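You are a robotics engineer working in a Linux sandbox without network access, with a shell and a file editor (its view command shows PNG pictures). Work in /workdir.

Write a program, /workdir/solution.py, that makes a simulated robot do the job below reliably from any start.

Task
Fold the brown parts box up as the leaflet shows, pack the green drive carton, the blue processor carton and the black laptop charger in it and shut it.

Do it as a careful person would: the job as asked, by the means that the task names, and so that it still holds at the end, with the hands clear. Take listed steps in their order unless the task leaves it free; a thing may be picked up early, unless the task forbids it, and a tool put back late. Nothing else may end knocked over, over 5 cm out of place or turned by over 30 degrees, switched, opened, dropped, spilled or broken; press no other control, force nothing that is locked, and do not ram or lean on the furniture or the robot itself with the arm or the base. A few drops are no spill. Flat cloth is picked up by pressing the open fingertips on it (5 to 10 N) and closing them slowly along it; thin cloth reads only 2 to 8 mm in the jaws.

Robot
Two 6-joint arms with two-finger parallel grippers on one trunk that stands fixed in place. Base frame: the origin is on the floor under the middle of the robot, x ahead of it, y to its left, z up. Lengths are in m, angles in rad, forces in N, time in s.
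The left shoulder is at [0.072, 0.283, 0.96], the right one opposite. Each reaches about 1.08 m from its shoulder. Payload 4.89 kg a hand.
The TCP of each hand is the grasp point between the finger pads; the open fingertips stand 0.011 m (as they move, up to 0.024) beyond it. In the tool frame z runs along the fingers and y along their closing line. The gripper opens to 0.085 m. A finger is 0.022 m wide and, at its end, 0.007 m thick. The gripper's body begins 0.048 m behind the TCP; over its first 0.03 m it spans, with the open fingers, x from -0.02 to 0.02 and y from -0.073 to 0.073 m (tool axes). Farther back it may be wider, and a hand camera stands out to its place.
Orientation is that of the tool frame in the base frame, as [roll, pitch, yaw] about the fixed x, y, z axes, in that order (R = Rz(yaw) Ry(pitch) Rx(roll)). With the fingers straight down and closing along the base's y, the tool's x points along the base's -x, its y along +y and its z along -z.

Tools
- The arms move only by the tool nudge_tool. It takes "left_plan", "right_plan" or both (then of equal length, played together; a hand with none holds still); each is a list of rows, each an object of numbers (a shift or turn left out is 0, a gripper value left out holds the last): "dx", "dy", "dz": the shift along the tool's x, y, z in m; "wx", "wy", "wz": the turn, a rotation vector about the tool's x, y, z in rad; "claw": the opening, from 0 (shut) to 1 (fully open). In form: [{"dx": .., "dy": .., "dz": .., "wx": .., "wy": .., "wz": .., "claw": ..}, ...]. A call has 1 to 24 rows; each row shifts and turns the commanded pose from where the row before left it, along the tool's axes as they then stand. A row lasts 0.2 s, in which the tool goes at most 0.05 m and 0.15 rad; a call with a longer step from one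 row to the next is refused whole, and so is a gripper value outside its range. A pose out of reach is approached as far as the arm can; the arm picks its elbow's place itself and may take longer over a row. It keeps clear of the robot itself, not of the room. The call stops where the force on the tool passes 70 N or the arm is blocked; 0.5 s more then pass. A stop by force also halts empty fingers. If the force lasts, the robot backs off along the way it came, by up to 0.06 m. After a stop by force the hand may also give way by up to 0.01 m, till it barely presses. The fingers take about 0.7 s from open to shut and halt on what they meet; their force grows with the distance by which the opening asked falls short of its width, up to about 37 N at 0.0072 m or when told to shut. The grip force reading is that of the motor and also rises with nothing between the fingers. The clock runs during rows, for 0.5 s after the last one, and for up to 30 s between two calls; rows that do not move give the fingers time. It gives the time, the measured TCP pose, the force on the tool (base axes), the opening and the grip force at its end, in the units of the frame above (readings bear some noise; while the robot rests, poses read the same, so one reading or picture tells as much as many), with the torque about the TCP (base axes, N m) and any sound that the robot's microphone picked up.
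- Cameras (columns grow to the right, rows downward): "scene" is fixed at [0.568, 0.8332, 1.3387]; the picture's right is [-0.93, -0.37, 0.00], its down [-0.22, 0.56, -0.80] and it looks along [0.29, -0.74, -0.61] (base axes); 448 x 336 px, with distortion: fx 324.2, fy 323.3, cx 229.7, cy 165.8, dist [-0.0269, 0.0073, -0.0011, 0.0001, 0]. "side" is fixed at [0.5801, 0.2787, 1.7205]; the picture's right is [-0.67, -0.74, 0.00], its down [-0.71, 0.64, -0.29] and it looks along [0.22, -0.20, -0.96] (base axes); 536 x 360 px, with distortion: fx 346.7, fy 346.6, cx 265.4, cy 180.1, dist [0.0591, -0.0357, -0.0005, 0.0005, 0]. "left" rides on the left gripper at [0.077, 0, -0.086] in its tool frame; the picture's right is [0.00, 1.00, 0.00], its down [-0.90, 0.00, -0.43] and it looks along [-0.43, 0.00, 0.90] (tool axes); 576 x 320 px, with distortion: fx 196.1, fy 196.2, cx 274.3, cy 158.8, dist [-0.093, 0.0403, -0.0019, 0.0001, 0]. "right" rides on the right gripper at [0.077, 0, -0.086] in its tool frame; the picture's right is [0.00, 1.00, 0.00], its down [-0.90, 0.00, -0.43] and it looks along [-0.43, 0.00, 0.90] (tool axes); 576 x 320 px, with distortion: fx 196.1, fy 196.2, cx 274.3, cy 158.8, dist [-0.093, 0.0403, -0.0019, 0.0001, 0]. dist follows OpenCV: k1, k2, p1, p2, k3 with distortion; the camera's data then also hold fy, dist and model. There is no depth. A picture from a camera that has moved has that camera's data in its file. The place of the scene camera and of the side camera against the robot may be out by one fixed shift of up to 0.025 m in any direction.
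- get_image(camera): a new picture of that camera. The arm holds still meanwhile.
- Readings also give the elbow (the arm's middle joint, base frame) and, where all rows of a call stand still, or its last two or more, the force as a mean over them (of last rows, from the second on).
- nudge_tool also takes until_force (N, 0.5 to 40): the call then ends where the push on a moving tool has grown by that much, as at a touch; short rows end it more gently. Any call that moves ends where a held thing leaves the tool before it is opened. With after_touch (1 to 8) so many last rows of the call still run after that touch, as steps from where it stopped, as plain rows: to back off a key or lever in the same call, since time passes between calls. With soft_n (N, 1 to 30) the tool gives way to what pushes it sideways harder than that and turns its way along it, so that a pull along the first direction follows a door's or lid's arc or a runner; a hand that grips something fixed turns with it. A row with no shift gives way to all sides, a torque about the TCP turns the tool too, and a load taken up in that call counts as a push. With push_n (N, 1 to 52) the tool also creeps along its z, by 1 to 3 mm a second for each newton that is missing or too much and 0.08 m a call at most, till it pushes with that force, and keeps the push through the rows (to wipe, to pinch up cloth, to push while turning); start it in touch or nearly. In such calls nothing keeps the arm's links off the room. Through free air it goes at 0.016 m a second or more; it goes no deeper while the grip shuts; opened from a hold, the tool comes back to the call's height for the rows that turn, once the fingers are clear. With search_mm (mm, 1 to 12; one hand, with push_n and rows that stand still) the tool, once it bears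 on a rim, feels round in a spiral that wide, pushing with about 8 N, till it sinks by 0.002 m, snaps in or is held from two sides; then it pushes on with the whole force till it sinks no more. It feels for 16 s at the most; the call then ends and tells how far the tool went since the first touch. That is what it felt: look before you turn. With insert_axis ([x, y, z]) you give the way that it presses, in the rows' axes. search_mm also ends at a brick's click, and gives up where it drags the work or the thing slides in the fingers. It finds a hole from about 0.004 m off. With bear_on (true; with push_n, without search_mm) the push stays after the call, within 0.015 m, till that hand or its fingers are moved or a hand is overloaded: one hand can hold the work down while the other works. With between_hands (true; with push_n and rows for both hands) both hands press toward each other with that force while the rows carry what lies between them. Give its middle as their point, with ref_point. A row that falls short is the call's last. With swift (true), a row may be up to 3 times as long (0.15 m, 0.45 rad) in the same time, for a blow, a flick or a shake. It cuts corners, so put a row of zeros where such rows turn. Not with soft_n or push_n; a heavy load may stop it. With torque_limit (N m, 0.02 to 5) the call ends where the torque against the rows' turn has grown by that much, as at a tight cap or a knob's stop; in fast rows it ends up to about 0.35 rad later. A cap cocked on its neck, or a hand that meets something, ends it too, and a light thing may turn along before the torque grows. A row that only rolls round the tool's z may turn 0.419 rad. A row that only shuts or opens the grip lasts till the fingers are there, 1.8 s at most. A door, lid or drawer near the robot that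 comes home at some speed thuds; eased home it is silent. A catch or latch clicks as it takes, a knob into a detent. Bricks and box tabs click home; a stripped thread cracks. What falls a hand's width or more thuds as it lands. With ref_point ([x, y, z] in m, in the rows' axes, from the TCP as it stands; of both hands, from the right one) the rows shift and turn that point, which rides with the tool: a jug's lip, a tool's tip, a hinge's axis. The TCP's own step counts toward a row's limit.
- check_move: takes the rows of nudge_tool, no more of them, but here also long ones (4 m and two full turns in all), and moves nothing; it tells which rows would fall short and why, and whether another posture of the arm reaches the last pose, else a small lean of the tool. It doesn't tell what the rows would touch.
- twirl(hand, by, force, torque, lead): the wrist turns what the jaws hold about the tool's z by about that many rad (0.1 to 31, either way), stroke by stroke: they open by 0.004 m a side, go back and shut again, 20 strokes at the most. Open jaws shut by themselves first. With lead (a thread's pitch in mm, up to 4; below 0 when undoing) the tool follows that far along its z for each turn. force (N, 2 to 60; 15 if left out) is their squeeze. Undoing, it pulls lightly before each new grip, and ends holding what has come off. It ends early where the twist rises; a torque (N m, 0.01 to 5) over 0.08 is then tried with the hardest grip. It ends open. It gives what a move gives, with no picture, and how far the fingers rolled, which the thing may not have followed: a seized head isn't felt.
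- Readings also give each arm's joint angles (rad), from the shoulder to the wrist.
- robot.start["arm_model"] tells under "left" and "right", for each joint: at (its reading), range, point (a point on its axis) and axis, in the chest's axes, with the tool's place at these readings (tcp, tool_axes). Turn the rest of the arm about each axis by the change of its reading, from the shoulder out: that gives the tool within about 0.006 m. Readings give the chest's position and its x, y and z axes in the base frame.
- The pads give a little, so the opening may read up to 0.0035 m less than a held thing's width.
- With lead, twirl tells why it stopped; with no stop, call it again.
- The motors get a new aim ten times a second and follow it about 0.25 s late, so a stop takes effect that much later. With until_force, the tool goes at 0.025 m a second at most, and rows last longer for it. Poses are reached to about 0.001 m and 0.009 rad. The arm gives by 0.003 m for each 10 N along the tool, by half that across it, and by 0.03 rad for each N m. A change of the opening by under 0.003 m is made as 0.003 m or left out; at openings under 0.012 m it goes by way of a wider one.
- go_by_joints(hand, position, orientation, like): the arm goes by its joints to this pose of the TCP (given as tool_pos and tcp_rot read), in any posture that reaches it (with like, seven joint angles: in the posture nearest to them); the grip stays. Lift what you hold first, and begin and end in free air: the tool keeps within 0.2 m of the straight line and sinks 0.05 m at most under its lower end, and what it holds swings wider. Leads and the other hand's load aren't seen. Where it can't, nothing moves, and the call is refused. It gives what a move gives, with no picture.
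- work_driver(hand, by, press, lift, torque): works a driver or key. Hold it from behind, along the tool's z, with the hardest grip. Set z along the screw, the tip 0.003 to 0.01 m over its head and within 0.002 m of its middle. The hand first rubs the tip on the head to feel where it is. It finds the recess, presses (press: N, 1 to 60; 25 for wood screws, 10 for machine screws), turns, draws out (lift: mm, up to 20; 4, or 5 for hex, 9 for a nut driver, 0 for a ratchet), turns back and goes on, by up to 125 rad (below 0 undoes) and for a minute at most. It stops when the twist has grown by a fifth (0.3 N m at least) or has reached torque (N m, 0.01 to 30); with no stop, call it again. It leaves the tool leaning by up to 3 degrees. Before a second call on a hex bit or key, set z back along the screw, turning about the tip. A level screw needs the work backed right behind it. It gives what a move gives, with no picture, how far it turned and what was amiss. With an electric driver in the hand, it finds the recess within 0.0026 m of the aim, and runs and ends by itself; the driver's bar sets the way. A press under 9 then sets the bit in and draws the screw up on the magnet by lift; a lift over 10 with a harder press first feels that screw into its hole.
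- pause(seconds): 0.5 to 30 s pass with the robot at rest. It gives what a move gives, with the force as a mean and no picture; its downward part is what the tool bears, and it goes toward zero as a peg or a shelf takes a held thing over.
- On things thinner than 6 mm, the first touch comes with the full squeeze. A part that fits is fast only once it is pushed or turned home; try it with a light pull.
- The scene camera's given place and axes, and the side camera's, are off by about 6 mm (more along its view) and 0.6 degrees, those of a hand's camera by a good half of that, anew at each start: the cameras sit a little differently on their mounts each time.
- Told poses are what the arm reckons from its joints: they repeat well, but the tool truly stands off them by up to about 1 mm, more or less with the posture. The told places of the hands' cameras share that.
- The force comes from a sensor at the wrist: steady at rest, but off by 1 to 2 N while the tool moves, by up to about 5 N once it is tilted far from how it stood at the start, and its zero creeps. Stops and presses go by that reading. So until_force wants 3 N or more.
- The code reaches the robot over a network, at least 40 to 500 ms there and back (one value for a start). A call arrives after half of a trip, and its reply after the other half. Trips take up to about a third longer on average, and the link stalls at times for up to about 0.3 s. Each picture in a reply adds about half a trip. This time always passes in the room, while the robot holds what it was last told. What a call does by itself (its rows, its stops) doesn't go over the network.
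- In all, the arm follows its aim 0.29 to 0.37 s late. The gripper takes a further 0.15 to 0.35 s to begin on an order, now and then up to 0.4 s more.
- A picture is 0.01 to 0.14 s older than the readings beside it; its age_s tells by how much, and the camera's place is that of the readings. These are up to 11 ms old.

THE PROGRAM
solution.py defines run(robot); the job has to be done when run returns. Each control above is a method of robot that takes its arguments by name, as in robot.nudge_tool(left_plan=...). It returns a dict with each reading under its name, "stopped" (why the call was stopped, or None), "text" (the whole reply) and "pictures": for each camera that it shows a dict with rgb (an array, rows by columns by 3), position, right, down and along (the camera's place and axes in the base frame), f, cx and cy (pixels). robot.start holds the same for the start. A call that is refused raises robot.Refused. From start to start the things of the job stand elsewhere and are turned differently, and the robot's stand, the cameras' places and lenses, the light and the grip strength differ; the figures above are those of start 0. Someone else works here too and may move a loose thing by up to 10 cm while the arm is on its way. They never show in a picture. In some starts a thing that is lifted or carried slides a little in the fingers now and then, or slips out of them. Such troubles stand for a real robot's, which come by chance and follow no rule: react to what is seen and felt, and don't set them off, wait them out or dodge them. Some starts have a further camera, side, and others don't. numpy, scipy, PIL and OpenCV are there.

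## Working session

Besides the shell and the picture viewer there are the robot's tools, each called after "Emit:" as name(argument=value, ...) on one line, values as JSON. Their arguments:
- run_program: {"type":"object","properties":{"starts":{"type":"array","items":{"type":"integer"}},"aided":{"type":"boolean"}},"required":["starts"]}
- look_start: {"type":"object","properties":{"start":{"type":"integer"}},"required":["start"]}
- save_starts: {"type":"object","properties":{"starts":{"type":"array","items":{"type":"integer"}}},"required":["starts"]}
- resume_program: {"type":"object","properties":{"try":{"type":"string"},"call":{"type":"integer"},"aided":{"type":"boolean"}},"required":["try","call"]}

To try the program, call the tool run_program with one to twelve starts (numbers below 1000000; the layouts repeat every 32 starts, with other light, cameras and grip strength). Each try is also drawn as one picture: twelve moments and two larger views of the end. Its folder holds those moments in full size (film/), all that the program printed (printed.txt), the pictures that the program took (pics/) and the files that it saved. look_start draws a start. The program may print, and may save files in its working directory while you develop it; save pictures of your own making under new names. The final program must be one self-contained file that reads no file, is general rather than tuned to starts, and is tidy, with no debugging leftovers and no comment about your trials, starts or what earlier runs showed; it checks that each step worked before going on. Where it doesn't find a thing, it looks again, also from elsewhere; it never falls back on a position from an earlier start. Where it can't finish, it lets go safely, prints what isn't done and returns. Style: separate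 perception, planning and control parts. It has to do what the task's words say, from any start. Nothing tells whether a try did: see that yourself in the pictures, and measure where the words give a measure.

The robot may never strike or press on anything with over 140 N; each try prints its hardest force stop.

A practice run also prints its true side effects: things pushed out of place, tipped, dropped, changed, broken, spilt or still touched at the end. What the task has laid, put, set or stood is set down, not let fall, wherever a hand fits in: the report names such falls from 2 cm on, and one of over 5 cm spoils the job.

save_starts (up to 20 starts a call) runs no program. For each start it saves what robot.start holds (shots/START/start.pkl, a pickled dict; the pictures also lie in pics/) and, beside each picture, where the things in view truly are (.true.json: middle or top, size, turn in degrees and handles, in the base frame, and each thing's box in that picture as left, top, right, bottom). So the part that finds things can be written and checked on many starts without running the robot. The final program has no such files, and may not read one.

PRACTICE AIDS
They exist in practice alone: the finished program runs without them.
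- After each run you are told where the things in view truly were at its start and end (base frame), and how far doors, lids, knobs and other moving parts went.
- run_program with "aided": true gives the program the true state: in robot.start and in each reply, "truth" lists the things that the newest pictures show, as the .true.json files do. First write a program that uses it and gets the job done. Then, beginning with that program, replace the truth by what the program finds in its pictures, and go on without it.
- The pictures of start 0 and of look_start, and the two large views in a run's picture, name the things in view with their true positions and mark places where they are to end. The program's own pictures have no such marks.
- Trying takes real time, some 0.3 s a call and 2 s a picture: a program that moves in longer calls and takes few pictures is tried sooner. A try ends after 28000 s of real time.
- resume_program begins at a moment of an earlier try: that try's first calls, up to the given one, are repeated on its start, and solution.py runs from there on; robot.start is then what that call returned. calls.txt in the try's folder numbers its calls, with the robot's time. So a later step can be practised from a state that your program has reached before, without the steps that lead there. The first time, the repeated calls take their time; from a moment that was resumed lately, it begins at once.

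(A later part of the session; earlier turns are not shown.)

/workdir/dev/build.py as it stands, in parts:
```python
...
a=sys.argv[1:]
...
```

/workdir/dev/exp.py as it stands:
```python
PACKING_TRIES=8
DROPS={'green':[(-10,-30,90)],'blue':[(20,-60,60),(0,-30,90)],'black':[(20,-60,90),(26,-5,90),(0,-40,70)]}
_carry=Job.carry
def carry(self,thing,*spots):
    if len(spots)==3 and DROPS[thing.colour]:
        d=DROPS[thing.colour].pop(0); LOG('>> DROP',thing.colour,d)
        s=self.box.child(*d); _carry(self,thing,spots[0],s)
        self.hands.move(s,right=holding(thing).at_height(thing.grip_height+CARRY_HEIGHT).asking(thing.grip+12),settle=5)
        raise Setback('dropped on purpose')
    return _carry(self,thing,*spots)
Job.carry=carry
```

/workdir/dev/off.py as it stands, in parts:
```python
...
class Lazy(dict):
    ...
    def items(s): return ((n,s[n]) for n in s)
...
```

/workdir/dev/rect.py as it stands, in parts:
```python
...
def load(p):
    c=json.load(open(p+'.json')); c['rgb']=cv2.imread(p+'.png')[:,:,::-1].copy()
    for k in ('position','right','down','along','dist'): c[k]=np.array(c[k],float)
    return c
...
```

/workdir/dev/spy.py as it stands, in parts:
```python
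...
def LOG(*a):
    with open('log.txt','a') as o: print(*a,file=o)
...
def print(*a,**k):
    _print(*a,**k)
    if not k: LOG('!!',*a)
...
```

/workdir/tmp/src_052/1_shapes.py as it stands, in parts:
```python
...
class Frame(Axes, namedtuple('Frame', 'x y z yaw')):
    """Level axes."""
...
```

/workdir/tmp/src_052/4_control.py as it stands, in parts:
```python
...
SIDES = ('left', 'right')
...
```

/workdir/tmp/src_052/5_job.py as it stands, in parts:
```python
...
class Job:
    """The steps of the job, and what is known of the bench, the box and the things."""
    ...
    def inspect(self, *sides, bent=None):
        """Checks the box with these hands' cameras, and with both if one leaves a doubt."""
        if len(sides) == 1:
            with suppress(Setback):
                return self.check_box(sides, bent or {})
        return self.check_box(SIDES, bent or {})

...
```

View /workdir/runs/052_start524159/film.png

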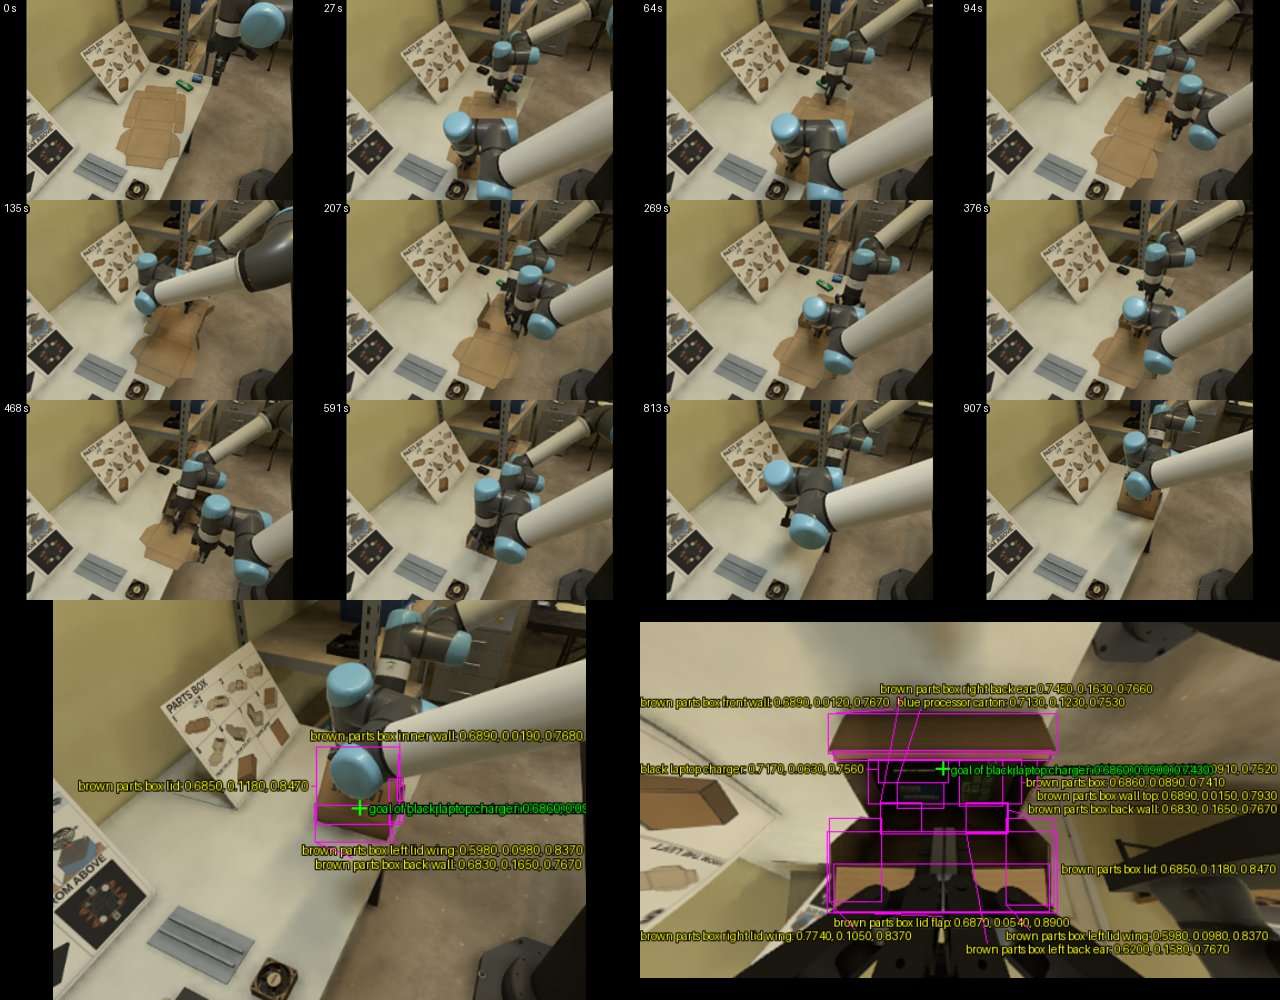

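```bash
cd /workdir; ls runs/052_start524159/pics | tail -24; wc -l runs/052_start524159/calls.txt; tail -70 runs/052_start524159/calls.txt | cut -c1-170; grep -n "def lid_push" -A22 dev/src/3_planning.py
```

```text
316_right.json
316_right.png
319_right.json
319_right.png
322_right.json
322_right.png
333_right.json
333_right.png
335_right.json
335_right.png
347_right.json
347_right.png
354_left.json
354_left.png
355_right.json
355_right.png
369_left.json
369_left.png
370_right.json
370_right.png
384_left.json
384_left.png
385_right.json
385_right.png
345 runs/052_start524159/calls.txt
276 726.2 s nudge_tool
277 726.5 s get_image
278 728.3 s nudge_tool
279 730.6 s nudge_tool
280 731.8 s nudge_tool
281 732.8 s nudge_tool
282 737.0 s nudge_tool
283 738.7 s nudge_tool
284 740.2 s nudge_tool
285 745.8 s nudge_tool
286 747.0 s nudge_tool
287 747.2 s get_image
288 749.8 s nudge_tool
289 750.0 s get_image
290 751.9 s nudge_tool
291 755.2 s nudge_tool
292 757.6 s nudge_tool
293 759.1 s nudge_tool
294 762.3 s nudge_tool
295 763.7 s nudge_tool
296 767.9 s nudge_tool
297 769.5 s nudge_tool
298 772.0 s nudge_tool
299 775.6 s nudge_tool
300 775.7 s get_image
301 778.8 s nudge_tool
302 780.4 s nudge_tool
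303 784.2 s nudge_tool
304 786.5 s nudge_tool
305 788.1 s nudge_tool
306 791.7 s nudge_tool
307 791.9 s get_image
308 792.2 s get_image
309 795.8 s nudge_tool
310 798.2 s nudge_tool
311 799.5 s nudge_tool
312 802.5 s nudge_tool
313 805.3 s nudge_tool
314 813.1 s nudge_tool
315 820.8 s nudge_tool
316 822.2 s nudge_tool
317 825.4 s nudge_tool
318 827.0 s nudge_tool
319 828.6 s nudge_tool
320 830.8 s nudge_tool
321 831.0 s get_image
322 831.2 s get_image
323 838.2 s nudge_tool
324 840.6 s nudge_tool
325 841.8 s nudge_tool
326 844.8 s nudge_tool
327 847.6 s nudge_tool
328 855.4 s nudge_tool
329 863.2 s nudge_tool
330 864.4 s nudge_tool
331 867.7 s nudge_tool
332 869.3 s nudge_tool
333 870.9 s nudge_tool
334 873.1 s nudge_tool
335 873.3 s get_image
336 873.5 s get_image
337 877.3 s nudge_tool
338 879.8 s nudge_tool
339 881.0 s nudge_tool
340 884.0 s nudge_tool
341 886.9 s nudge_tool
342 894.6 s nudge_tool
343 902.3 s nudge_tool
344 903.6 s nudge_tool
345 906.9 s nudge_tool
472:def lid_push(back, lid, radius, lean, depth=0.0):
473-    """A finger whose flank, `depth` above its tip, touches the lid's outside at `radius` from its hinge."""
474-    point = (HALF_DEPTH * Y + CARD / 2 * UP + WALL * spoke(Y, back) + radius * spoke(Y, back + lid)
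475-             - CARD / 2 * spoke(Y, back + lid + 90))
476-    return Way(point + FLANK * spoke(Y, -lean) - depth * spoke(Y, 90 - lean), attitude(-90, lean, 90))
477-
478-
479-def flap_push(lid, flap, radius):
480-    """A finger whose corner touches the flap's outside at `radius` from its hinge."""
481-    lean = 30.0
482-    point = folded('flap', {'back': 90, 'lid': lid, 'flap': flap}, (FLAP_HINGE + radius) * Y)
483-    return Way(point - FLANK * spoke(Y, lean), attitude(90, lean, -90))
484-
485-
486-def shutting_ways():
487-    """The left finger's way till the wings are in; both fingers' ways till the flap is in; the left one's way home."""
488-    swing = [lid_push(*stop) for stop in (
489-        (15, 0, 141, 22, 18), (28, 2, 141, 26, 18), (38, 8, 142, 30, 16), (45, 13, 142, 30, 14), (55, 20, 142, 30, 10),
490-        (65, 22, 130, 30), (75, 26, 105, 28), (85, 34, 90, 25), (90, 45, 90, 20), (90, 55, 100, 18), (90, 62, 106, 16))]
491-    lower = [lid_push(90, lid, radius, 15) for lid, radius in ((62, 106), (69, 112), (74, 117), (78, 120))]
492-    tuck = [flap_push(*stop) for stop in ((62, 111, 33), (69, 111, 30), (74, 108, 24), (78, 102, 17))]
493-    home = [lid_push(90, lid, radius, 15) for lid, radius in ((82, 122), (86, 124), (90, 125))]
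494-    return swing, lower, tuck, home
```

```bash
cd /workdir; cat dev/spy.py; cat dev/build.py; cat dev/sum
```

```text
# ======== DEV ONLY ========
import sys, json, time, traceback
ABBR={'left side':'Ls','right side':'Rs','left front ear':'Lfe','right front ear':'Rfe','left back ear':'Lbe','right back ear':'Rbe','front wall':'fw','wall top':'wt','inner wall':'iw','back wall':'bw','lid':'lid','lid flap':'flap','left lid wing':'Lw','right lid wing':'Rw'}
def LOG(*a):
    with open('log.txt','a') as o: print(*a,file=o)
def V(v,n=1): return '['+' '.join('%.*f'%(n,a) for a in v)+']'
class Spy:
    def __init__(s,robot,n0=0):
        s.robot=robot; s.start=robot.start; s.Refused=robot.Refused; s.n=n0; s.T={}; s.last={}; s.job=None; s.see(robot.start); s.clock=0
    def see(s,r):
        s.now={t['name'].replace('brown parts box ',''):t for t in r.get('truth',[])}; s.T.update(s.now)
    def where(s):
        f=sys._getframe(2)
        while f and not (f.f_locals.get('self') is s.job and s.job is not None): f=f.f_back
        return '%s:%d'%(f.f_code.co_name,f.f_lineno-JOB0) if f else ''
    def ch(s,k,v,tol):
        v=np.array(v,float)
        if k in s.last and np.all(np.abs(v-s.last[k])<tol): return False
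        s.last[k]=v; return True
    def __getattr__(s,name):
        def call(**kw):
            r=getattr(s.robot,name)(**kw); s.n+=1; s.see(r); out=[]
            B=s.job.box or Frame(0,0,740.,0)
            if 'left_tool_pos' in r:
                s.clock=r['clock']
                for h in SIDES:
                    g=r[h+'_finger_gap']*1e3; R=Rotation.from_euler('xyz',r[h+'_tcp_rot']).as_matrix()
                    tip=B.local(1000*np.array(r[h+'_tool_pos'])+R[:,2]*tip_reach(min(max(g,0),85))); F=(np.array(r[h+'_contact_force'])-s.job.hands.zero[h])@B.turn
                    if s.ch(h,list(tip)+list(F/2)+[g],1.5 if h+'_plan' in kw else 4): out.append(h[0].upper()+V(tip)+(V(F) if np.linalg.norm(F)>1.2 else '')+('g%.1f'%g if g>.5 else '')+('/%.0fN'%r[h+'_finger_force'] if g>.5 and r[h+'_finger_force']>3 else ''))
            out+=['%s=%.0f'%(v,s.now[k]['now']) for k,v in ABBR.items() if k in s.now and s.ch(k,[s.now[k]['now']],1.5)]
            b=s.now.get('brown parts box')
            if b is not None:
                v=list(B.local(np.array(b['centre'])*1000))+[wrap(b['yaw']-B.yaw),b['tilt']]
                if s.ch('box',v,1.3): out.append('box'+V(v,0))
            for t in THINGS:
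                b=s.now.get(t.name)
                if b is not None and s.ch(t.name,list(np.array(b['centre'])*1000)+[b['yaw'],b['tilt']],3): out.append(t.colour+V(list(B.local(np.array(b['centre'])*1000))+[wrap(b['yaw']-B.yaw),b['tilt']],0))
            extra=[l[:150] for l in r['text'].split('\n') if not l.startswith(('left_','right_','chest','left joints','right joints','clock','taken','hardest press','stops so far','left mean','right mean'))] if name!='get_image' else [kw['camera']+' pic']
            if out or (extra and name!='get_image') or name=='pause': LOG('#%d %s'%(s.n,s.where()),' '.join(out),' '.join(extra).replace('the force on the tool changed by as much as was asked; the commanded pose now l','touch ')[:90])
            return r
        return call
JOB0=Job.__init__.__code__.co_firstlineno
def state_of(job):
    return dict(bench=list(job.bench or []),box=list(job.box or []),bends=dict(job.bends),mounts={k:list(v) for k,v in job.hands.mounts.items()},pp=list(job.packing_place) if job.packing_place is not None else None,packed={t.colour:list(f) for t,f in job.things.items()},bearing=job.hands.bearing,zero={k:list(v) for k,v in job.hands.zero.items()})
def restore(job,st):
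    job.bench=Frame(*st['bench']); job.box=Frame(*st['box']); job.bends=st['bends']; job.bends.update({k:v for k,v in {'top':80,'inner':99}.items() if st['k']>10}); job.bends.update({k:88 for k in job.bends if 'ear' in k}); job.packing_place=np.array(st['pp'])
    for k,v in st['mounts'].items(): job.hands.mounts[k][:]=v
    job.packed={t for i,t in enumerate(THINGS) if st['k']>17+i}
    job.things={t:Frame(*st['packed'][t.colour]) for t in THINGS if t.colour in st['packed']}
    job.hands.bearing={k:tuple(v) for k,v in st['bearing'].items()}; job.hands.zero={k:np.array(v) for k,v in st['zero'].items()}
_looks=looks_bent; _fit=fit_box; _cal=calibrate; _look=Hands.look
def looks_bent(views,frame,bends,name):
    sc=np.array(bend_scores(views,frame,bends,name)); ok=_looks(views,frame,bends,name)
    LOG('   looks',name,'%.0f'%bends[name],'OK' if ok else 'NO',V(sc-sc[:3].max(),0)); return ok or LENIENT
def fit_box(views,frame,bends,loose=()):
    t=time.process_time(); f=_fit(views,frame,bends,loose); b=SPY.T.get('brown parts box')
    LOG('   fit moved',V(frame.place_of(f.frame)),'true',V(f.frame.place_of(Frame(b['centre'][0]*1e3,b['centre'][1]*1e3,740,b['yaw']))) if b else '','sup %.2f'%support(f),' '.join('%s=%.0f'%(''.join(w[0] for w in k.split()) if ' ' in k else k,v) for k,v in f.bends.items() if k in loose),'%.1fs'%(time.process_time()-t))
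    FITS.append(dict(n=SPY.n,views=[v.n for v in views],frame=list(frame),bends=dict(bends),mounts=[list(v.mount) for v in views],truth={k:(t.get('now'),t.get('centre'),t.get('yaw')) for k,t in SPY.T.items()}))
    json.dump(FITS,open('fits.json','w'))
    return f
def calibrate(groups,mounts):
    t=time.process_time(); fr=_cal(groups,mounts); b=SPY.T.get('brown parts box')
    LOG('   calib',*[V(list(m[:3])+list(np.degrees(m[3:])),2) for m in mounts.values()],'true',V(fr[-1].place_of(Frame(b['centre'][0]*1e3,b['centre'][1]*1e3,740,b['yaw']))) if b else '','%.1fs'%(time.process_time()-t)); return fr
def look(self,side):
    v=_look(self,side); v.n=SPY.n; LOOKS[SPY.n]=dict(side=side,tcp=list(self.pose(side)[0]),turn=self.pose(side)[1].tolist(),gap=self.gap(side),mount=list(v.mount),box=list(SPY.job.box or []),bench=list(SPY.job.bench or []),truth={t.colour:[*SPY.T[t.name]['centre'],SPY.T[t.name]['yaw'],SPY.T[t.name]['tilt']] for t in THINGS if t.name in SPY.T}); json.dump(LOOKS,open('looks.json','w')); return v
Hands.look=look
_find=find_thing; _fitt=fit_thing; QS=[]
def fit_thing(*a):
    r=_fitt(*a); QS.append(r[0]); return r
def find_thing(views,thing,area,xs,ys,**k):
    QS.clear(); t=time.process_time(); f=_find(views,thing,area,xs,ys,**k); b=SPY.T.get(thing.name); e=''
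    if f and b: e=f.place_of(Frame(b['centre'][0]*1e3,b['centre'][1]*1e3,740,b['yaw'])); e[2]=wrap(e[2],thing.period); e=V(e)
    LOG('   find',thing.colour,'q',V(QS,2),e if f else 'NONE'); return f
_fallen=find_fallen; FALLS=[]
def find_fallen(views,thing,area,box):
    t=time.process_time(); f=_fallen(views,thing,area,box); b=SPY.T.get(thing.name)
    FALLS.append(dict(views=[v.n for v in views],thing=THINGS.index(thing),area=list(area),box=list(box),truth=b)); json.dump(FALLS,open('falls.json','w'))
    LOG('   fallen',thing.colour,len(views),'NONE' if f is None else V(box.local(f.origin),0)+' tilt %.0f'%np.degrees(np.arccos(abs(f.turn[2,2]))),'true',V(box.local(np.array(b['centre'])*1e3),0)+' tilt %s'%b['tilt'] if b else '','%.1fs'%(time.process_time()-t)); return f
FITS=[]; LOOKS={}
_print=print
def print(*a,**k):
    _print(*a,**k)
    if not k: LOG('!!',*a)
def run(robot):
    global SPY
    SPY=spy=Spy(robot,RESUME['n'] if RESUME else 0); job=spy.job=Job(spy); steps=job.steps(); states={}
    if RESUME: restore(job,RESUME)
    for k,(title,step) in enumerate(steps):
        if k<(RESUME['k'] if RESUME else 0): continue
        states[k]=dict(state_of(job),n=spy.n,k=k); json.dump(states,open('states.json','w'))
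        if k>=UNTIL: break
        LOG('== %d %s (t=%.0f) bench %s box %s'%(k,title,spy.clock,V(job.bench or []),V(job.box or [])))
        try: job.attempt(step)
        except (Setback,robot.Refused) as e:
            print('STOPPED at',k,title,':',e); job.let_go(); return
        except Exception:
            LOG(traceback.format_exc()); raise
    LOG('== end t=%.0f'%spy.clock,' '.join('%s=%.0f'%(v,spy.T[k]['now']) for k,v in ABBR.items() if k in spy.T))
"""build.py final | build.py UNTIL [RUN K] [lenient] [tries=N]"""
import sys,glob,json
src=''.join(open(f).read() for f in sorted(glob.glob('/workdir/dev/src/*.py')))
a=sys.argv[1:]
if a[0]!='final':
    exp='exp' in a; a=[x for x in a if x!='exp']; len_='lenient' in a; tr=[x for x in a if x.startswith('tries=')]; a=[x for x in a if x!='lenient' and x not in tr]; res=None
    if len(a)>1:
        d=sorted(glob.glob('/workdir/runs/%s*'%a[1]))[0]; res=json.load(open(d+'/states.json'))[a[2]]; print('resume',d.split('/')[-1],'call',res['n'])
    src+=open('/workdir/dev/spy.py').read()+'UNTIL=%s; LENIENT=%s; RESUME=%r\n'%(a[0],len_,res)+('TRIES=%s\n'%tr[0][6:] if tr else '')
if a[0]!='final' and exp: src+=open('/workdir/dev/exp.py').read()
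compile(src,'s','exec'); open('/workdir/solution.py','w').write(src)
#!/bin/bash
# sum RUNPREFIX: short report
cd /workdir; for d in runs/$1*; do echo "-- $d: $(grep '^== ' $d/log.txt | sed -E 's/^== ([0-9]+) .*\(t=([0-9]+)\).*/\1@\2/' | tr '\n' ' ' | cut -c1-330)"; grep -n -E '^!!|Traceback|passed its limit|left the tool.*[0-9]N.*carry' $d/log.txt | cut -c1-150; done
```

```bash
cd /workdir; python3 dev/build.py 22; python3 - <<'E'
from PIL import Image
d='runs/052_start524159/pics/'
ims=[Image.open(d+n) for n in ('354_left.png','355_right.png','369_left.png','370_right.png')]
W=Image.new('RGB',(1152,640))
for i,im in enumerate(ims): W.paste(im,((i%2)*576,(i//2)*320))
W.save('tmp/a.png')
E
```

```text
(no output)
```

View /workdir/tmp/a.png

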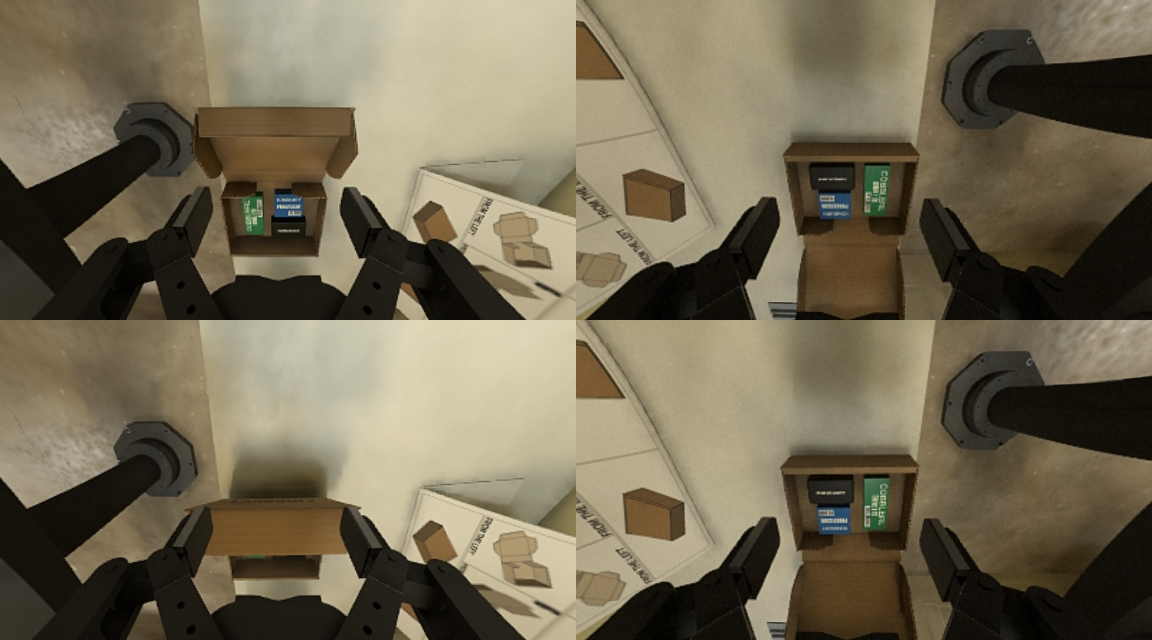

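Emit:
run_program(starts=[524159], aided=true)

```text
start 524159: the program ran to its end; ended at 865 s after 332 calls; force stops 0; side effects: none; picture: runs/053_start524159/film.png
truly, at the start (base frame, m): brown parts box middle [0.779, 0.168, 0.741], turned 17.0 degrees; green drive carton middle [0.717, -0.064, 0.749], turned -25.0 degrees; brown parts box inside top [0.778, 0.169, 0.743], turned 17.0 degrees; blue processor carton middle [0.67, -0.154, 0.75], turned 5.0 degrees; black laptop charger middle [0.886, -0.142, 0.753], turned -15.0 degrees; brown parts box left back ear middle [0.637, 0.23, 0.741], turned to 0.0 degrees (shut 90.0, open 0.0); brown parts box left lid wing middle [0.617, 0.33, 0.741], turned to 0.0 degrees (shut 90.0, open 0.0); brown parts box left side middle [0.667, 0.133, 0.741], turned to 0.0 degrees (shut 90.0, open 0.0); brown parts box left front ear middle [0.697, 0.035, 0.741], turned to -0.0 degrees (shut 90.0, open 0.0); brown parts box back wall middle [0.749, 0.265, 0.741], turned to -0.0 degrees (shut 90.0, open 0.0); brown parts box lid middle [0.72, 0.358, 0.741], turned to 0.0 degrees (shut 90.0, open 0.0); brown parts box lid flap middle [0.693, 0.446, 0.741], turned to 0.0 degrees (shut 90.0, open 0.0); large fan rotor middle [0.91, -0.38, 0.961], turned to 0.0 degrees (shut 0.0, open 360.0); large case fan middle [0.91, -0.38, 0.96], turned -90.0 degrees; brown parts box inner wall middle [0.826, 0.015, 0.741], turned to -0.0 degrees (shut 90.0, open 0.0); brown parts box front wall middle [0.809, 0.07, 0.741], turned to -0.0 degrees (shut 90.0, open 0.0)
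truly, at the end (base frame, m): brown parts box middle [0.685, 0.112, 0.741], turned 0.0 degrees; green drive carton middle [0.644, 0.115, 0.752], turned 90.0 degrees; brown parts box inside top [0.685, 0.114, 0.743], turned 0.0 degrees; blue processor carton middle [0.714, 0.145, 0.753], turned 0.0 degrees; black laptop charger middle [0.713, 0.084, 0.756], turned -1.0 degrees; brown parts box wall top middle [0.685, 0.039, 0.793], turned to 81.4 degrees (shut 90.0, open 0.0); brown parts box lid flap middle [0.685, 0.047, 0.772], turned to 87.5 degrees (shut 90.0, open 0.0); brown parts box front wall middle [0.685, 0.035, 0.767], turned to 89.5 degrees (shut 90.0, open 0.0); brown parts box inner wall middle [0.685, 0.043, 0.768], turned to 97.7 degrees (shut 90.0, open 0.0); brown parts box lid middle [0.685, 0.119, 0.793], turned to 92.2 degrees (shut 90.0, open 0.0); brown parts box left front ear middle [0.623, 0.039, 0.767], turned to 89.6 degrees (shut 90.0, open 0.0); brown parts box right front ear middle [0.747, 0.039, 0.767], turned to 89.6 degrees (shut 90.0, open 0.0); brown parts box left lid wing middle [0.598, 0.116, 0.773], turned to 88.6 degrees (shut 90.0, open 0.0); brown parts box right lid wing middle [0.773, 0.116, 0.773], turned to 88.1 degrees (shut 90.0, open 0.0); brown parts box left side middle [0.594, 0.113, 0.767], turned to 90.2 degrees (shut 90.0, open 0.0); brown parts box right side middle [0.776, 0.112, 0.767], turned to 90.5 degrees (shut 90.0, open 0.0)
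truly, parts that move: brown parts box left back ear turns from 90 (shut) to 0 (open) degrees: 0 at the start, -44.8 to 166.2 on the way, 89.8 at the end; brown parts box left lid wing turns from 90 (shut) to 0 (open) degrees: 0 at the start, -4.5 to 148.4 on the way, 88.6 at the end; brown parts box left side turns from 90 (shut) to 0 (open) degrees: 0 at the start, -2.4 to 150.7 on the way, 90.2 at the end; brown parts box left front ear turns from 90 (shut) to 0 (open) degrees: -0 at the start, -44.9 to 161.2 on the way, 89.6 at the end; brown parts box back wall turns from 90 (shut) to 0 (open) degrees: -0 at the start, -0.1 to 90.5 on the way, 90.4 at the end; brown parts box lid turns from 90 (shut) to 0 (open) degrees: 0 at the start, -0.8 to 92.3 on the way, 92.2 at the end; brown parts box lid flap turns from 90 (shut) to 0 (open) degrees: 0 at the start, 0 to 136.5 on the way, 87.5 at the end; large fan rotor turns from 0 (shut) to 360 (open) degrees: 0 at the start, 0 to 0 on the way, 0 at the end
Trying again, as the fingers don't get round the blue processor carton.
```

```bash
cd /workdir; awk '/^== 13/,/^== 15/' runs/053_start524159/log.txt | cut -c1-170; awk '/^== 21/,0' runs/053_start524159/log.txt | cut -c1-200
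```

```text
== 13 fold the lid's near wing (t=424) bench [578.8 -218.5 740.5 -0.3] box [639.6 112.7 740.5 -0.8]
#164 fold_lid_edge:398 R[-2.5 -5.1 95.3] box[-3 -1 0 -0 0] 
#165 fold_lid_edge:398 R[-0.8 160.2 106.4] 
#166 fold_lid_edge:398 R[-0.5 160.1 21.0] bw=34 box[-2 12 43 -0 34] 
#167 fold_lid_edge:398 R[-0.4 160.2 7.4] 
#168 fold_lid_edge:398 R[-0.3 160.3 2.6][-4.8 -6.1 44.6] 
#169 bend:237 L[-146.0 230.6 -9.9] 
#170 bite:210 L[-141.8 230.6 -12.9][-18.0 2.7 0.8] Lw=-4 
#171 bite:211 L[-142.0 230.5 -12.7][-14.5 4.2 0.0] 
#172 bite:211 L[-142.0 230.7 -11.8][-10.4 2.5 0.2] 
#173 bend:245 L[-116.6 229.4 23.1][-5.5 0.1 2.5] Lw=68 
#174 bend:249 L[-72.2 229.5 19.7][-2.9 0.9 2.4] Lw=148 
#175 bend:256  
#176 bend:259 L[-126.2 229.8 79.3] Lw=89 
#177 check_box:101 L[-126.5 229.7 169.8] 
#178 look_from:59 L[-0.1 200.0 220.2]g85.3 
   fit moved [1.1 10.5 1.0] true [-2.8 2.8 -1.2] sup 0.24 ns=65 fs=85 front=90 back=40 nw=166 0.4s
   fit moved [-2.1 0.9 -0.4] true [0.3 12.4 0.2] sup 0.97 floor=35 ns=93 fs=91 front=90 back=34 nw=91 0.3s
   looks near wing 88 OK [-326 0 -435 -780 -950 -1018 -998 -909]
== 14 fold the lid's far wing (t=478) bench [578.8 -218.5 740.5 -0.3] box [637.5 113.6 740.5 -1.2]
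#180 bend:237 L[145.7 228.8 4.5] box[0 12 44 0 34] 
#181 bite:210 L[140.0 230.1 -0.1][14.8 -0.2 0.5] 
#182 prise:224 L[131.7 230.5 25.9][14.9 -1.0 4.9] Rw=37 
#183 prise:227 L[145.9 230.0 1.0] Rw=14 
#184 bend:244 L[138.3 229.8 1.4][11.2 -1.2 2.6] Rw=16 
#185 bend:245 L[115.4 230.0 27.3][5.8 -0.7 2.4] Rw=66 
#186 bend:249 L[70.5 229.6 20.8][0.6 -0.3 3.4] Rw=146 
#187 bend:256  
#188 bend:259 L[124.6 230.4 79.0][0.9 -0.7 -0.5] Rw=88 
#189 check_box:101 L[124.4 230.2 169.8] 
#190 look_from:59 L[0.6 199.9 219.8]g84.7 
   fit moved [22.0 2.1 8.7] true [-19.9 13.4 -8.5] sup 0.37 ns=28 fs=100 front=69 back=30 nw=134 fw=138 0.4s
   fit moved [0.6 0.2 0.3] true [-0.3 12.2 -0.1] sup 0.95 floor=34 ns=92 fs=91 front=90 back=34 nw=91 fw=88 0.3s
   looks far wing 88 OK [-316 0 -434 -783 -995 -1087 -1070 -939]
== 15 fold the lid's flap (t=521) bench [578.8 -218.5 740.5 -0.3] box [638.1 113.8 740.5 -0.9]
== 21 shut the lid (t=792) bench [578.8 -218.5 740.5 -0.3] box [684.9 111.8 740.5 -0.3]
#311 shut:580 R[0.6 -83.2 154.4] 
#312 shut:580 R[0.8 -83.0 68.9] 
#313 shut:580 R[-0.1 -83.3 54.2] 
#314 shut:580 R[0.1 -84.0 47.8][3.5 -3.8 19.7] 
#315 shut:582 L[-0.4 291.0 29.8][-0.5 0.6 1.2] 
#316 shut:584 L[0.2 179.0 147.0][0.7 0.6 -0.8] lid=2 
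#317 shut:584 L[1.1 30.5 117.1][0.4 1.9 0.0] bw=90 lid=40 
#318 shut:584 L[1.7 -6.6 100.6][0.5 0.3 1.3] lid=62 
#319 shut:588 R[-3.2 -91.4 70.2] 
#320 shut:589 R[0.7 -65.0 81.9][0.5 -1.9 -1.0] flap=111 
#321 shut:590 L[1.6 -30.1 76.7][0.4 2.2 1.6] R[0.2 -75.0 59.6] lid=78 flap=101 
#322 shut:592 R[-0.1 -129.6 124.1] flap=97 
#323 shut:593 L[2.2 -38.6 51.3][-0.3 -0.2 1.9] lid=92 flap=88 
#324 shut:594 L[2.2 -38.5 51.1][-1.3 -0.0 6.2] 
#326 shut:597  
#327 shut:598 L[1.7 -39.3 58.1][-0.3 -0.1 -1.3] 
#328 check_box:101 L[1.3 -38.4 170.4] 
#329 check_box:101 R[-0.4 -129.2 170.1] 
#330 look_from:59 L[-0.5 199.6 219.4][-0.6 -1.5 -1.0]g84.7 R[-0.2 -110.2 200.1][0.0 -1.2 0.7]g85.3 
   fit moved [0.3 0.6 -0.1] true [-0.3 -0.4 0.4] sup 0.99 ns=90 fs=91 front=86 back=87 nw=88 fw=88 lid=101 0.3s
   fit moved [-3.0 4.9 -4.5] true [3.4 -4.4 4.8] sup 0.00 floor=45 ns=81 fs=79 front=90 back=90 nw=88 fw=91 lid=79 0.5s
== end t=865 Ls=90 Rs=90 Lfe=90 Rfe=90 Lbe=90 Rbe=90 fw=90 wt=81 iw=98 bw=90 lid=92 flap=88 Lw=89 Rw=88
```

```bash
cd /workdir; for d in runs/04[0-9]_* runs/05[13]_*; do [ -f $d/log.txt ] || continue; e=$(grep '^== end' $d/log.txt | grep -o 'Lw=[0-9]* Rw=[0-9]*'); [ -z "$e" ] && continue; w=$(awk '/^== 13/,/^== 16/' $d/log.txt | grep -o '[LR]w=[0-9]*' | tr '\n' ' '); s=$(awk '/^== 20/,0' $d/log.txt | grep -o '[LR]w=[0-9]*' | tr '\n' ' '); echo "$(basename $d) $w | $s"; done | cut -c1-200 | tail -50
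```

```text
040_start10 Lw= Lw=67 Lw=148 Lw=89 Rw=36 Rw=13 Rw=15 Rw=66 Rw=144 Rw=149 Rw=89  | Lw=89 Rw=89 
040_start11 Lw= Lw=66 Lw=147 Lw=88 Rw=37 Rw=14 Rw=16 Rw=64 Rw=145 Rw=147 Rw=88  | Lw=88 Rw=88 
040_start13 Lw= Lw=68 Lw=149 Lw=89 Rw=36 Rw=13 Rw=15 Rw=65 Rw=144 Rw=148 Rw=88  | Lw=89 Rw=88 
040_start16 Lw= Lw=67 Lw=148 Lw=88 Rw=37 Rw=14 Rw=16 Rw=66 Rw=146 Rw=88  | Lw=88 Rw=88 
040_start2 Lw= Lw=68 Lw=149 Lw=89 Rw=36 Rw=13 Rw=15 Rw=66 Rw=145 Rw=149 Rw=150 Rw=90  | Lw=89 Rw=90 
040_start20 Lw= Lw=67 Lw=149 Lw=89 Rw=37 Rw=14 Rw=16 Rw=66 Rw=146 Rw=88  | Lw=89 Rw=88 
040_start4 Lw= Lw=66 Lw=148 Lw=89 Rw=35 Rw=12 Rw=14 Rw=65 Rw=145 Rw=87  | Rw=89 Lw=88 Rw=88 
040_start6 Lw= Lw=66 Lw=148 Lw=89 Rw=37 Rw=14 Rw=16 Rw=66 Rw=143 Rw=148 Rw=149 Rw=89  | Lw=89 Rw=89 
040_start8 Lw= Lw=67 Lw=148 Lw=89 Rw=36 Rw=13 Rw=15 Rw=67 Rw=147 Rw=88  | Lw=89 Rw=88 
043_start7  | 
045_start13  | 
046_start12 Lw= Lw=67 Lw=147 Lw=88 Rw=37 Rw=13 Rw=16 Rw=65 Rw=145 Rw=147 Rw=88  | Lw=88 Rw=88 
046_start14 Lw= Lw=68 Lw=150 Lw=90 Rw=36 Rw=14 Rw=16 Rw=66 Rw=145 Rw=147 Rw=88  | Lw=90 Rw=88 
046_start15 Lw= Lw=69 Lw=150 Lw=90 Rw=36 Rw=13 Rw=16 Rw=67 Rw=146 Rw=88  | Lw=90 Rw=88 
046_start17 Lw= Lw=67 Lw=148 Lw=89 Rw=37 Rw=14 Rw=16 Rw=67 Rw=146 Rw=87  | Lw=89 Rw=88 
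046_start18 Lw= Lw=67 Lw=149 Lw=89 Rw=37 Rw=14 Rw=16 Rw=65 Rw=145 Rw=148 Rw=89  | Lw=89 Rw=89 
046_start19 Lw= Lw=67 Lw=149 Lw=89 Rw=36 Rw=13 Rw=65 Rw=144 Rw=148 Rw=89  | Lw=89 Rw=89 
046_start21 Lw= Lw=68 Lw=150 Lw=90 Rw=35 Rw=13 Rw=66 Rw=146 Rw=88  | Lw=90 Rw=88 
046_start3 Lw= Lw=67 Lw=149 Lw=89 Rw=36 Rw=14 Rw=15 Rw=66 Rw=145 Rw=148 Rw=89  | Lw=89 Rw=88 
046_start9 Lw= Lw=67 Lw=150 Lw=90 Rw=37 Rw=13 Rw=15 Rw=66 Rw=145 Rw=87  | Lw=90 Rw=88 
048_start1  | Lw=89 Rw=88 
049_start23 Lw= Lw=67 Lw=147 Lw=88 Rw=36 Rw=13 Rw=66 Rw=145 Rw=87  | Rw=89 Lw=88 Rw=88 
049_start24 Lw= Lw= Lw=68 Lw=149 Lw=89 Rw=37 Rw=14 Rw=16 Rw=66 Rw=145 Rw=87  | Rw=89 Lw=89 Rw=88 
049_start25 Lw= Lw=67 Lw=149 Lw=89 Rw=36 Rw=14 Rw=16 Rw=65 Rw=146 Rw=87  | Lw=89 Rw=88 
049_start26 Lw= Lw= Lw=67 Lw=146 Lw=88 Rw=38 Rw=14 Rw=16 Rw=66 Rw=145 Rw=147 Rw=88  | Lw=88 Rw=88 
049_start27 Lw= Lw=68 Lw=149 Lw=89 Rw=37 Rw=14 Rw=66 Rw=146 Rw=88  | Lw=89 Rw=88 
049_start29 Lw= Lw=69 Lw=150 Lw=90 Rw=36 Rw=13 Rw=15 Rw=66 Rw=145 Rw=150 Rw=90  | Lw=90 Rw=90 
049_start30 Lw= Lw=68 Lw=148 Lw=89 Rw=38 Rw=14 Rw=17 Rw=67 Rw=145 Rw=148 Rw=89  | Lw=89 Rw=89 
049_start31 Lw= Lw=68 Lw=148 Lw=89 Rw=37 Rw=14 Rw=66 Rw=146 Rw=88  | Lw=89 Rw=88 
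049_start7 Lw= Lw=66 Lw=147 Lw=88 Rw=36 Rw=13 Rw=65 Rw=145 Rw=87  | Lw=88 Rw=88 
051_start867709 Lw= Lw= Lw=67 Lw=149 Lw=89 Rw=37 Rw=14 Rw=16 Rw=65 Rw=144 Rw=147 Rw=88  | Lw=89 Rw=88 
053_start524159 Lw= Lw=68 Lw=148 Lw=89 Rw=37 Rw=14 Rw=16 Rw=66 Rw=146 Rw=88  | Lw=89 Rw=88 
```

```bash
cd /workdir; python3 - <<'E'
import json
st=json.load(open('runs/053_start524159/states.json'))
s=st['21']; print(s)
s['n']=308
json.dump({'21':s},open('runs/052_start524159/states.json','w'))
E
cat > dev/exp.py <<'E'
_shut=Job.shut
def shut(self):
    self.inspect(*SIDES)
    LOG({k:t.get('now') for k,t in SPY.T.items() if t.get('now') is not None})
    b=SPY.T['brown parts box']; LOG(b)
    return _shut(self)
Job.shut=shut
_restore=restore
def restore(job,st):
    _restore(job,st); job.box=Frame(686,90,job.box.z,0)
E
python3 dev/build.py 22 052_start524159 21 exp tries=1
```

```text
{'bench': [578.78386933895, -218.48237449735166, 740.5366955103307, -0.31179925331792474], 'box': [684.9446552618273, 111.82876715082668, 740.5366955103307, -0.2885506805298215], 'bends': {'floor': 0, 'near side': 89, 'far side': 89, 'far back ear': 88, 'near back ear': 88, 'far front ear': 88, 'near front ear': 88, 'front': 90, 'top': 80, 'inner': 99, 'back': 33.95066638272377, 'near wing': 88, 'far wing': 88, 'flap': 81}, 'mounts': {'left': [1.8991110042578043, -1.6988469946616647, -5.151859463980026, -0.01458939173484182, -0.0041292022538413345, -0.0043469867531334624], 'right': [3.1525058787757887, -2.369173444393293, 5.369549068673184, -0.001590118452935296, -0.009535730612160394, -0.006467952265064669]}, 'pp': [58.0, 330.0, 0.0], 'packed': {'green': [593.6702760055219, 117.52780117927087, 743.5366955103307, 88.73384467149869], 'blue': [665.4872560657001, 146.5848049496864, 743.5366955103307, 89.65600404284136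], 'black': [663.1036859671074, 87.62449123287269, 743.5366955103307, 178.65600404284135]}, 'bearing': {}, 'zero': {'left': [0.2, -0.7, 0.0], 'right': [-1.3, 0.0, -0.8]}, 'n': 310, 'k': 21}
resume 052_start524159 call 308
```

Emit:
resume_program(try="052_start524159", call=308, aided=true)

```text
start 524159: the program ran to its end; ended at 828 s after 12 calls; force stops 0; side effects: parts box lid is still touched; picture: runs/054_start524159/film.png
truly, at the start (base frame, m): brown parts box middle [0.779, 0.168, 0.741], turned 17.0 degrees; green drive carton middle [0.717, -0.064, 0.749], turned -25.0 degrees; brown parts box inside top [0.778, 0.169, 0.743], turned 17.0 degrees; blue processor carton middle [0.67, -0.154, 0.75], turned 5.0 degrees; black laptop charger middle [0.886, -0.142, 0.753], turned -15.0 degrees; brown parts box left back ear middle [0.637, 0.23, 0.741], turned to 0.0 degrees (shut 90.0, open 0.0); brown parts box left lid wing middle [0.617, 0.33, 0.741], turned to 0.0 degrees (shut 90.0, open 0.0); brown parts box left side middle [0.667, 0.133, 0.741], turned to 0.0 degrees (shut 90.0, open 0.0); brown parts box left front ear middle [0.697, 0.035, 0.741], turned to -0.0 degrees (shut 90.0, open 0.0); brown parts box back wall middle [0.749, 0.265, 0.741], turned to -0.0 degrees (shut 90.0, open 0.0); brown parts box lid middle [0.72, 0.358, 0.741], turned to 0.0 degrees (shut 90.0, open 0.0); brown parts box lid flap middle [0.693, 0.446, 0.741], turned to 0.0 degrees (shut 90.0, open 0.0); large fan rotor middle [0.91, -0.38, 0.961], turned to 0.0 degrees (shut 0.0, open 360.0); large case fan middle [0.91, -0.38, 0.96], turned -90.0 degrees; brown parts box inner wall middle [0.826, 0.015, 0.741], turned to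 -0.0 degrees (shut 90.0, open 0.0); brown parts box front wall middle [0.809, 0.07, 0.741], turned to -0.0 degrees (shut 90.0, open 0.0)
truly, at the end (base frame, m): brown parts box middle [0.685, 0.116, 0.741], turned 0.0 degrees; green drive carton middle [0.643, 0.119, 0.752], turned 90.0 degrees; brown parts box inside top [0.685, 0.117, 0.743], turned 0.0 degrees; blue processor carton middle [0.713, 0.149, 0.753], turned 0.0 degrees; black laptop charger middle [0.714, 0.089, 0.756], turned 0.0 degrees; brown parts box lid middle [0.685, 0.145, 0.847], turned to 39.9 degrees (shut 90.0, open 0.0); brown parts box lid flap middle [0.685, 0.081, 0.89], turned to 80.9 degrees (shut 90.0, open 0.0); brown parts box wall top middle [0.685, 0.042, 0.793], turned to 81.5 degrees (shut 90.0, open 0.0); brown parts box right lid wing middle [0.773, 0.128, 0.837], turned to 86.8 degrees (shut 90.0, open 0.0); brown parts box left lid wing middle [0.597, 0.129, 0.837], turned to 88.8 degrees (shut 90.0, open 0.0); brown parts box back wall middle [0.685, 0.192, 0.767], turned to 90.5 degrees (shut 90.0, open 0.0); brown parts box inner wall middle [0.685, 0.046, 0.768], turned to 97.6 degrees (shut 90.0, open 0.0); brown parts box front wall middle [0.685, 0.039, 0.767], turned to 89.5 degrees (shut 90.0, open 0.0); brown parts box right back ear middle [0.747, 0.188, 0.766], turned to 91.7 degrees (shut 90.0, open 0.0); brown parts box left back ear middle [0.622, 0.188, 0.767], turned to 91.5 degrees (shut 90.0, open 0.0); brown parts box left front ear middle [0.623, 0.043, 0.767], turned to 89.6 degrees (shut 90.0, open 0.0)
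truly, parts that move: brown parts box left back ear turns from 90 (shut) to 0 (open) degrees: 0 at the start, -49.3 to 165.4 on the way, 91.5 at the end; brown parts box left lid wing turns from 90 (shut) to 0 (open) degrees: 0 at the start, -3.8 to 148.9 on the way, 88.8 at the end; brown parts box left side turns from 90 (shut) to 0 (open) degrees: 0 at the start, -2.3 to 151.9 on the way, 90.6 at the end; brown parts box left front ear turns from 90 (shut) to 0 (open) degrees: -0 at the start, -49.3 to 162 on the way, 89.6 at the end; brown parts box back wall turns from 90 (shut) to 0 (open) degrees: -0 at the start, -0.1 to 90.6 on the way, 90.5 at the end; brown parts box lid turns from 90 (shut) to 0 (open) degrees: 0 at the start, -0.8 to 39.9 on the way, 39.9 at the end; brown parts box lid flap turns from 90 (shut) to 0 (open) degrees: 0 at the start, 0 to 136.1 on the way, 80.9 at the end; large fan rotor turns from 0 (shut) to 360 (open) degrees: 0 at the start, 0 to 0 on the way, 0 at the end
STOPPED at 21 shut the lid : the lid's wings catch on the walls
```

```bash
cd /workdir; cat runs/054_start524159/log.txt | cut -c1-420
```

```text
== 21 shut the lid (t=0) bench [578.8 -218.5 740.5 -0.3] box [686.0 90.0 740.5 0.0]
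#309 look_from:59 L[-0.3 199.7 221.0]g85.3 R[-0.1 -110.6 200.4]g85.3 Lfe=90 Rfe=90 Lbe=89 fw=90 wt=81 iw=98 bw=35 lid=-1 flap=81 Lw=89 Rw=88 box[-1 26 0 0 0] green[-43 29 11 90 0] blue[27 59 12 0 0] black[29 -1 15 0 0] 
   fit moved [-0.6 25.3 -0.2] true [-0.4 0.7 0.2] sup 0.97 ns=91 fs=93 front=93 back=34 nw=91 fw=87 0.9s
   fit moved [-0.7 24.4 -0.3] true [-0.3 1.6 0.3] sup 0.95 floor=1 ns=91 fs=93 front=95 back=34 nw=90 fw=87 1.3s
{'lid flap': 80.9, 'lid': -0.8, 'wall top': 81.4, 'right lid wing': 87.5, 'left lid wing': 88.8, 'front wall': 89.5, 'inner wall': 97.7, 'left front ear': 89.6, 'right front ear': 89.6, 'right side': 91.4, 'left side': 90.6, 'back wall': 34.8, 'left back ear': 89.1}
{'name': 'brown parts box', 'centre': [0.685, 0.116, 0.741], 'size': [0.183, 0.153, 0.003], 'yaw': 0.0, 'tilt': 0, 'foot_top_z': [0.74, 0.743]}
#312 shut:580 L[-0.5 174.9 221.0]g85.3 R[0.5 -82.9 153.2] Ls=91 Rs=91 box[-0 1 0 0 0] 
#313 shut:580 R[1.1 -82.8 68.4] 
#314 shut:580 R[-0.5 -82.2 54.0] 
#315 shut:580 R[0.1 -83.3 48.0][3.3 -2.0 19.8] 
#316 shut:582 L[0.4 290.8 28.2] 
#317 shut:584 L[0.5 178.9 147.2] lid=2 
#318 shut:584 L[0.4 30.2 118.3][-0.5 1.3 -0.7] Rbe=90 bw=90 lid=39 
#319 shut:584 L[0.6 29.5 118.0][1.1 2.0 2.4] stopped in row 2 (left hand): touch ies on the row's line, as far along as th
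!! STOPPED at 21 shut the lid : the lid's wings catch on the walls
#320 let_go:54 R[-2.7 -81.2 129.7] Lbe=92 
```

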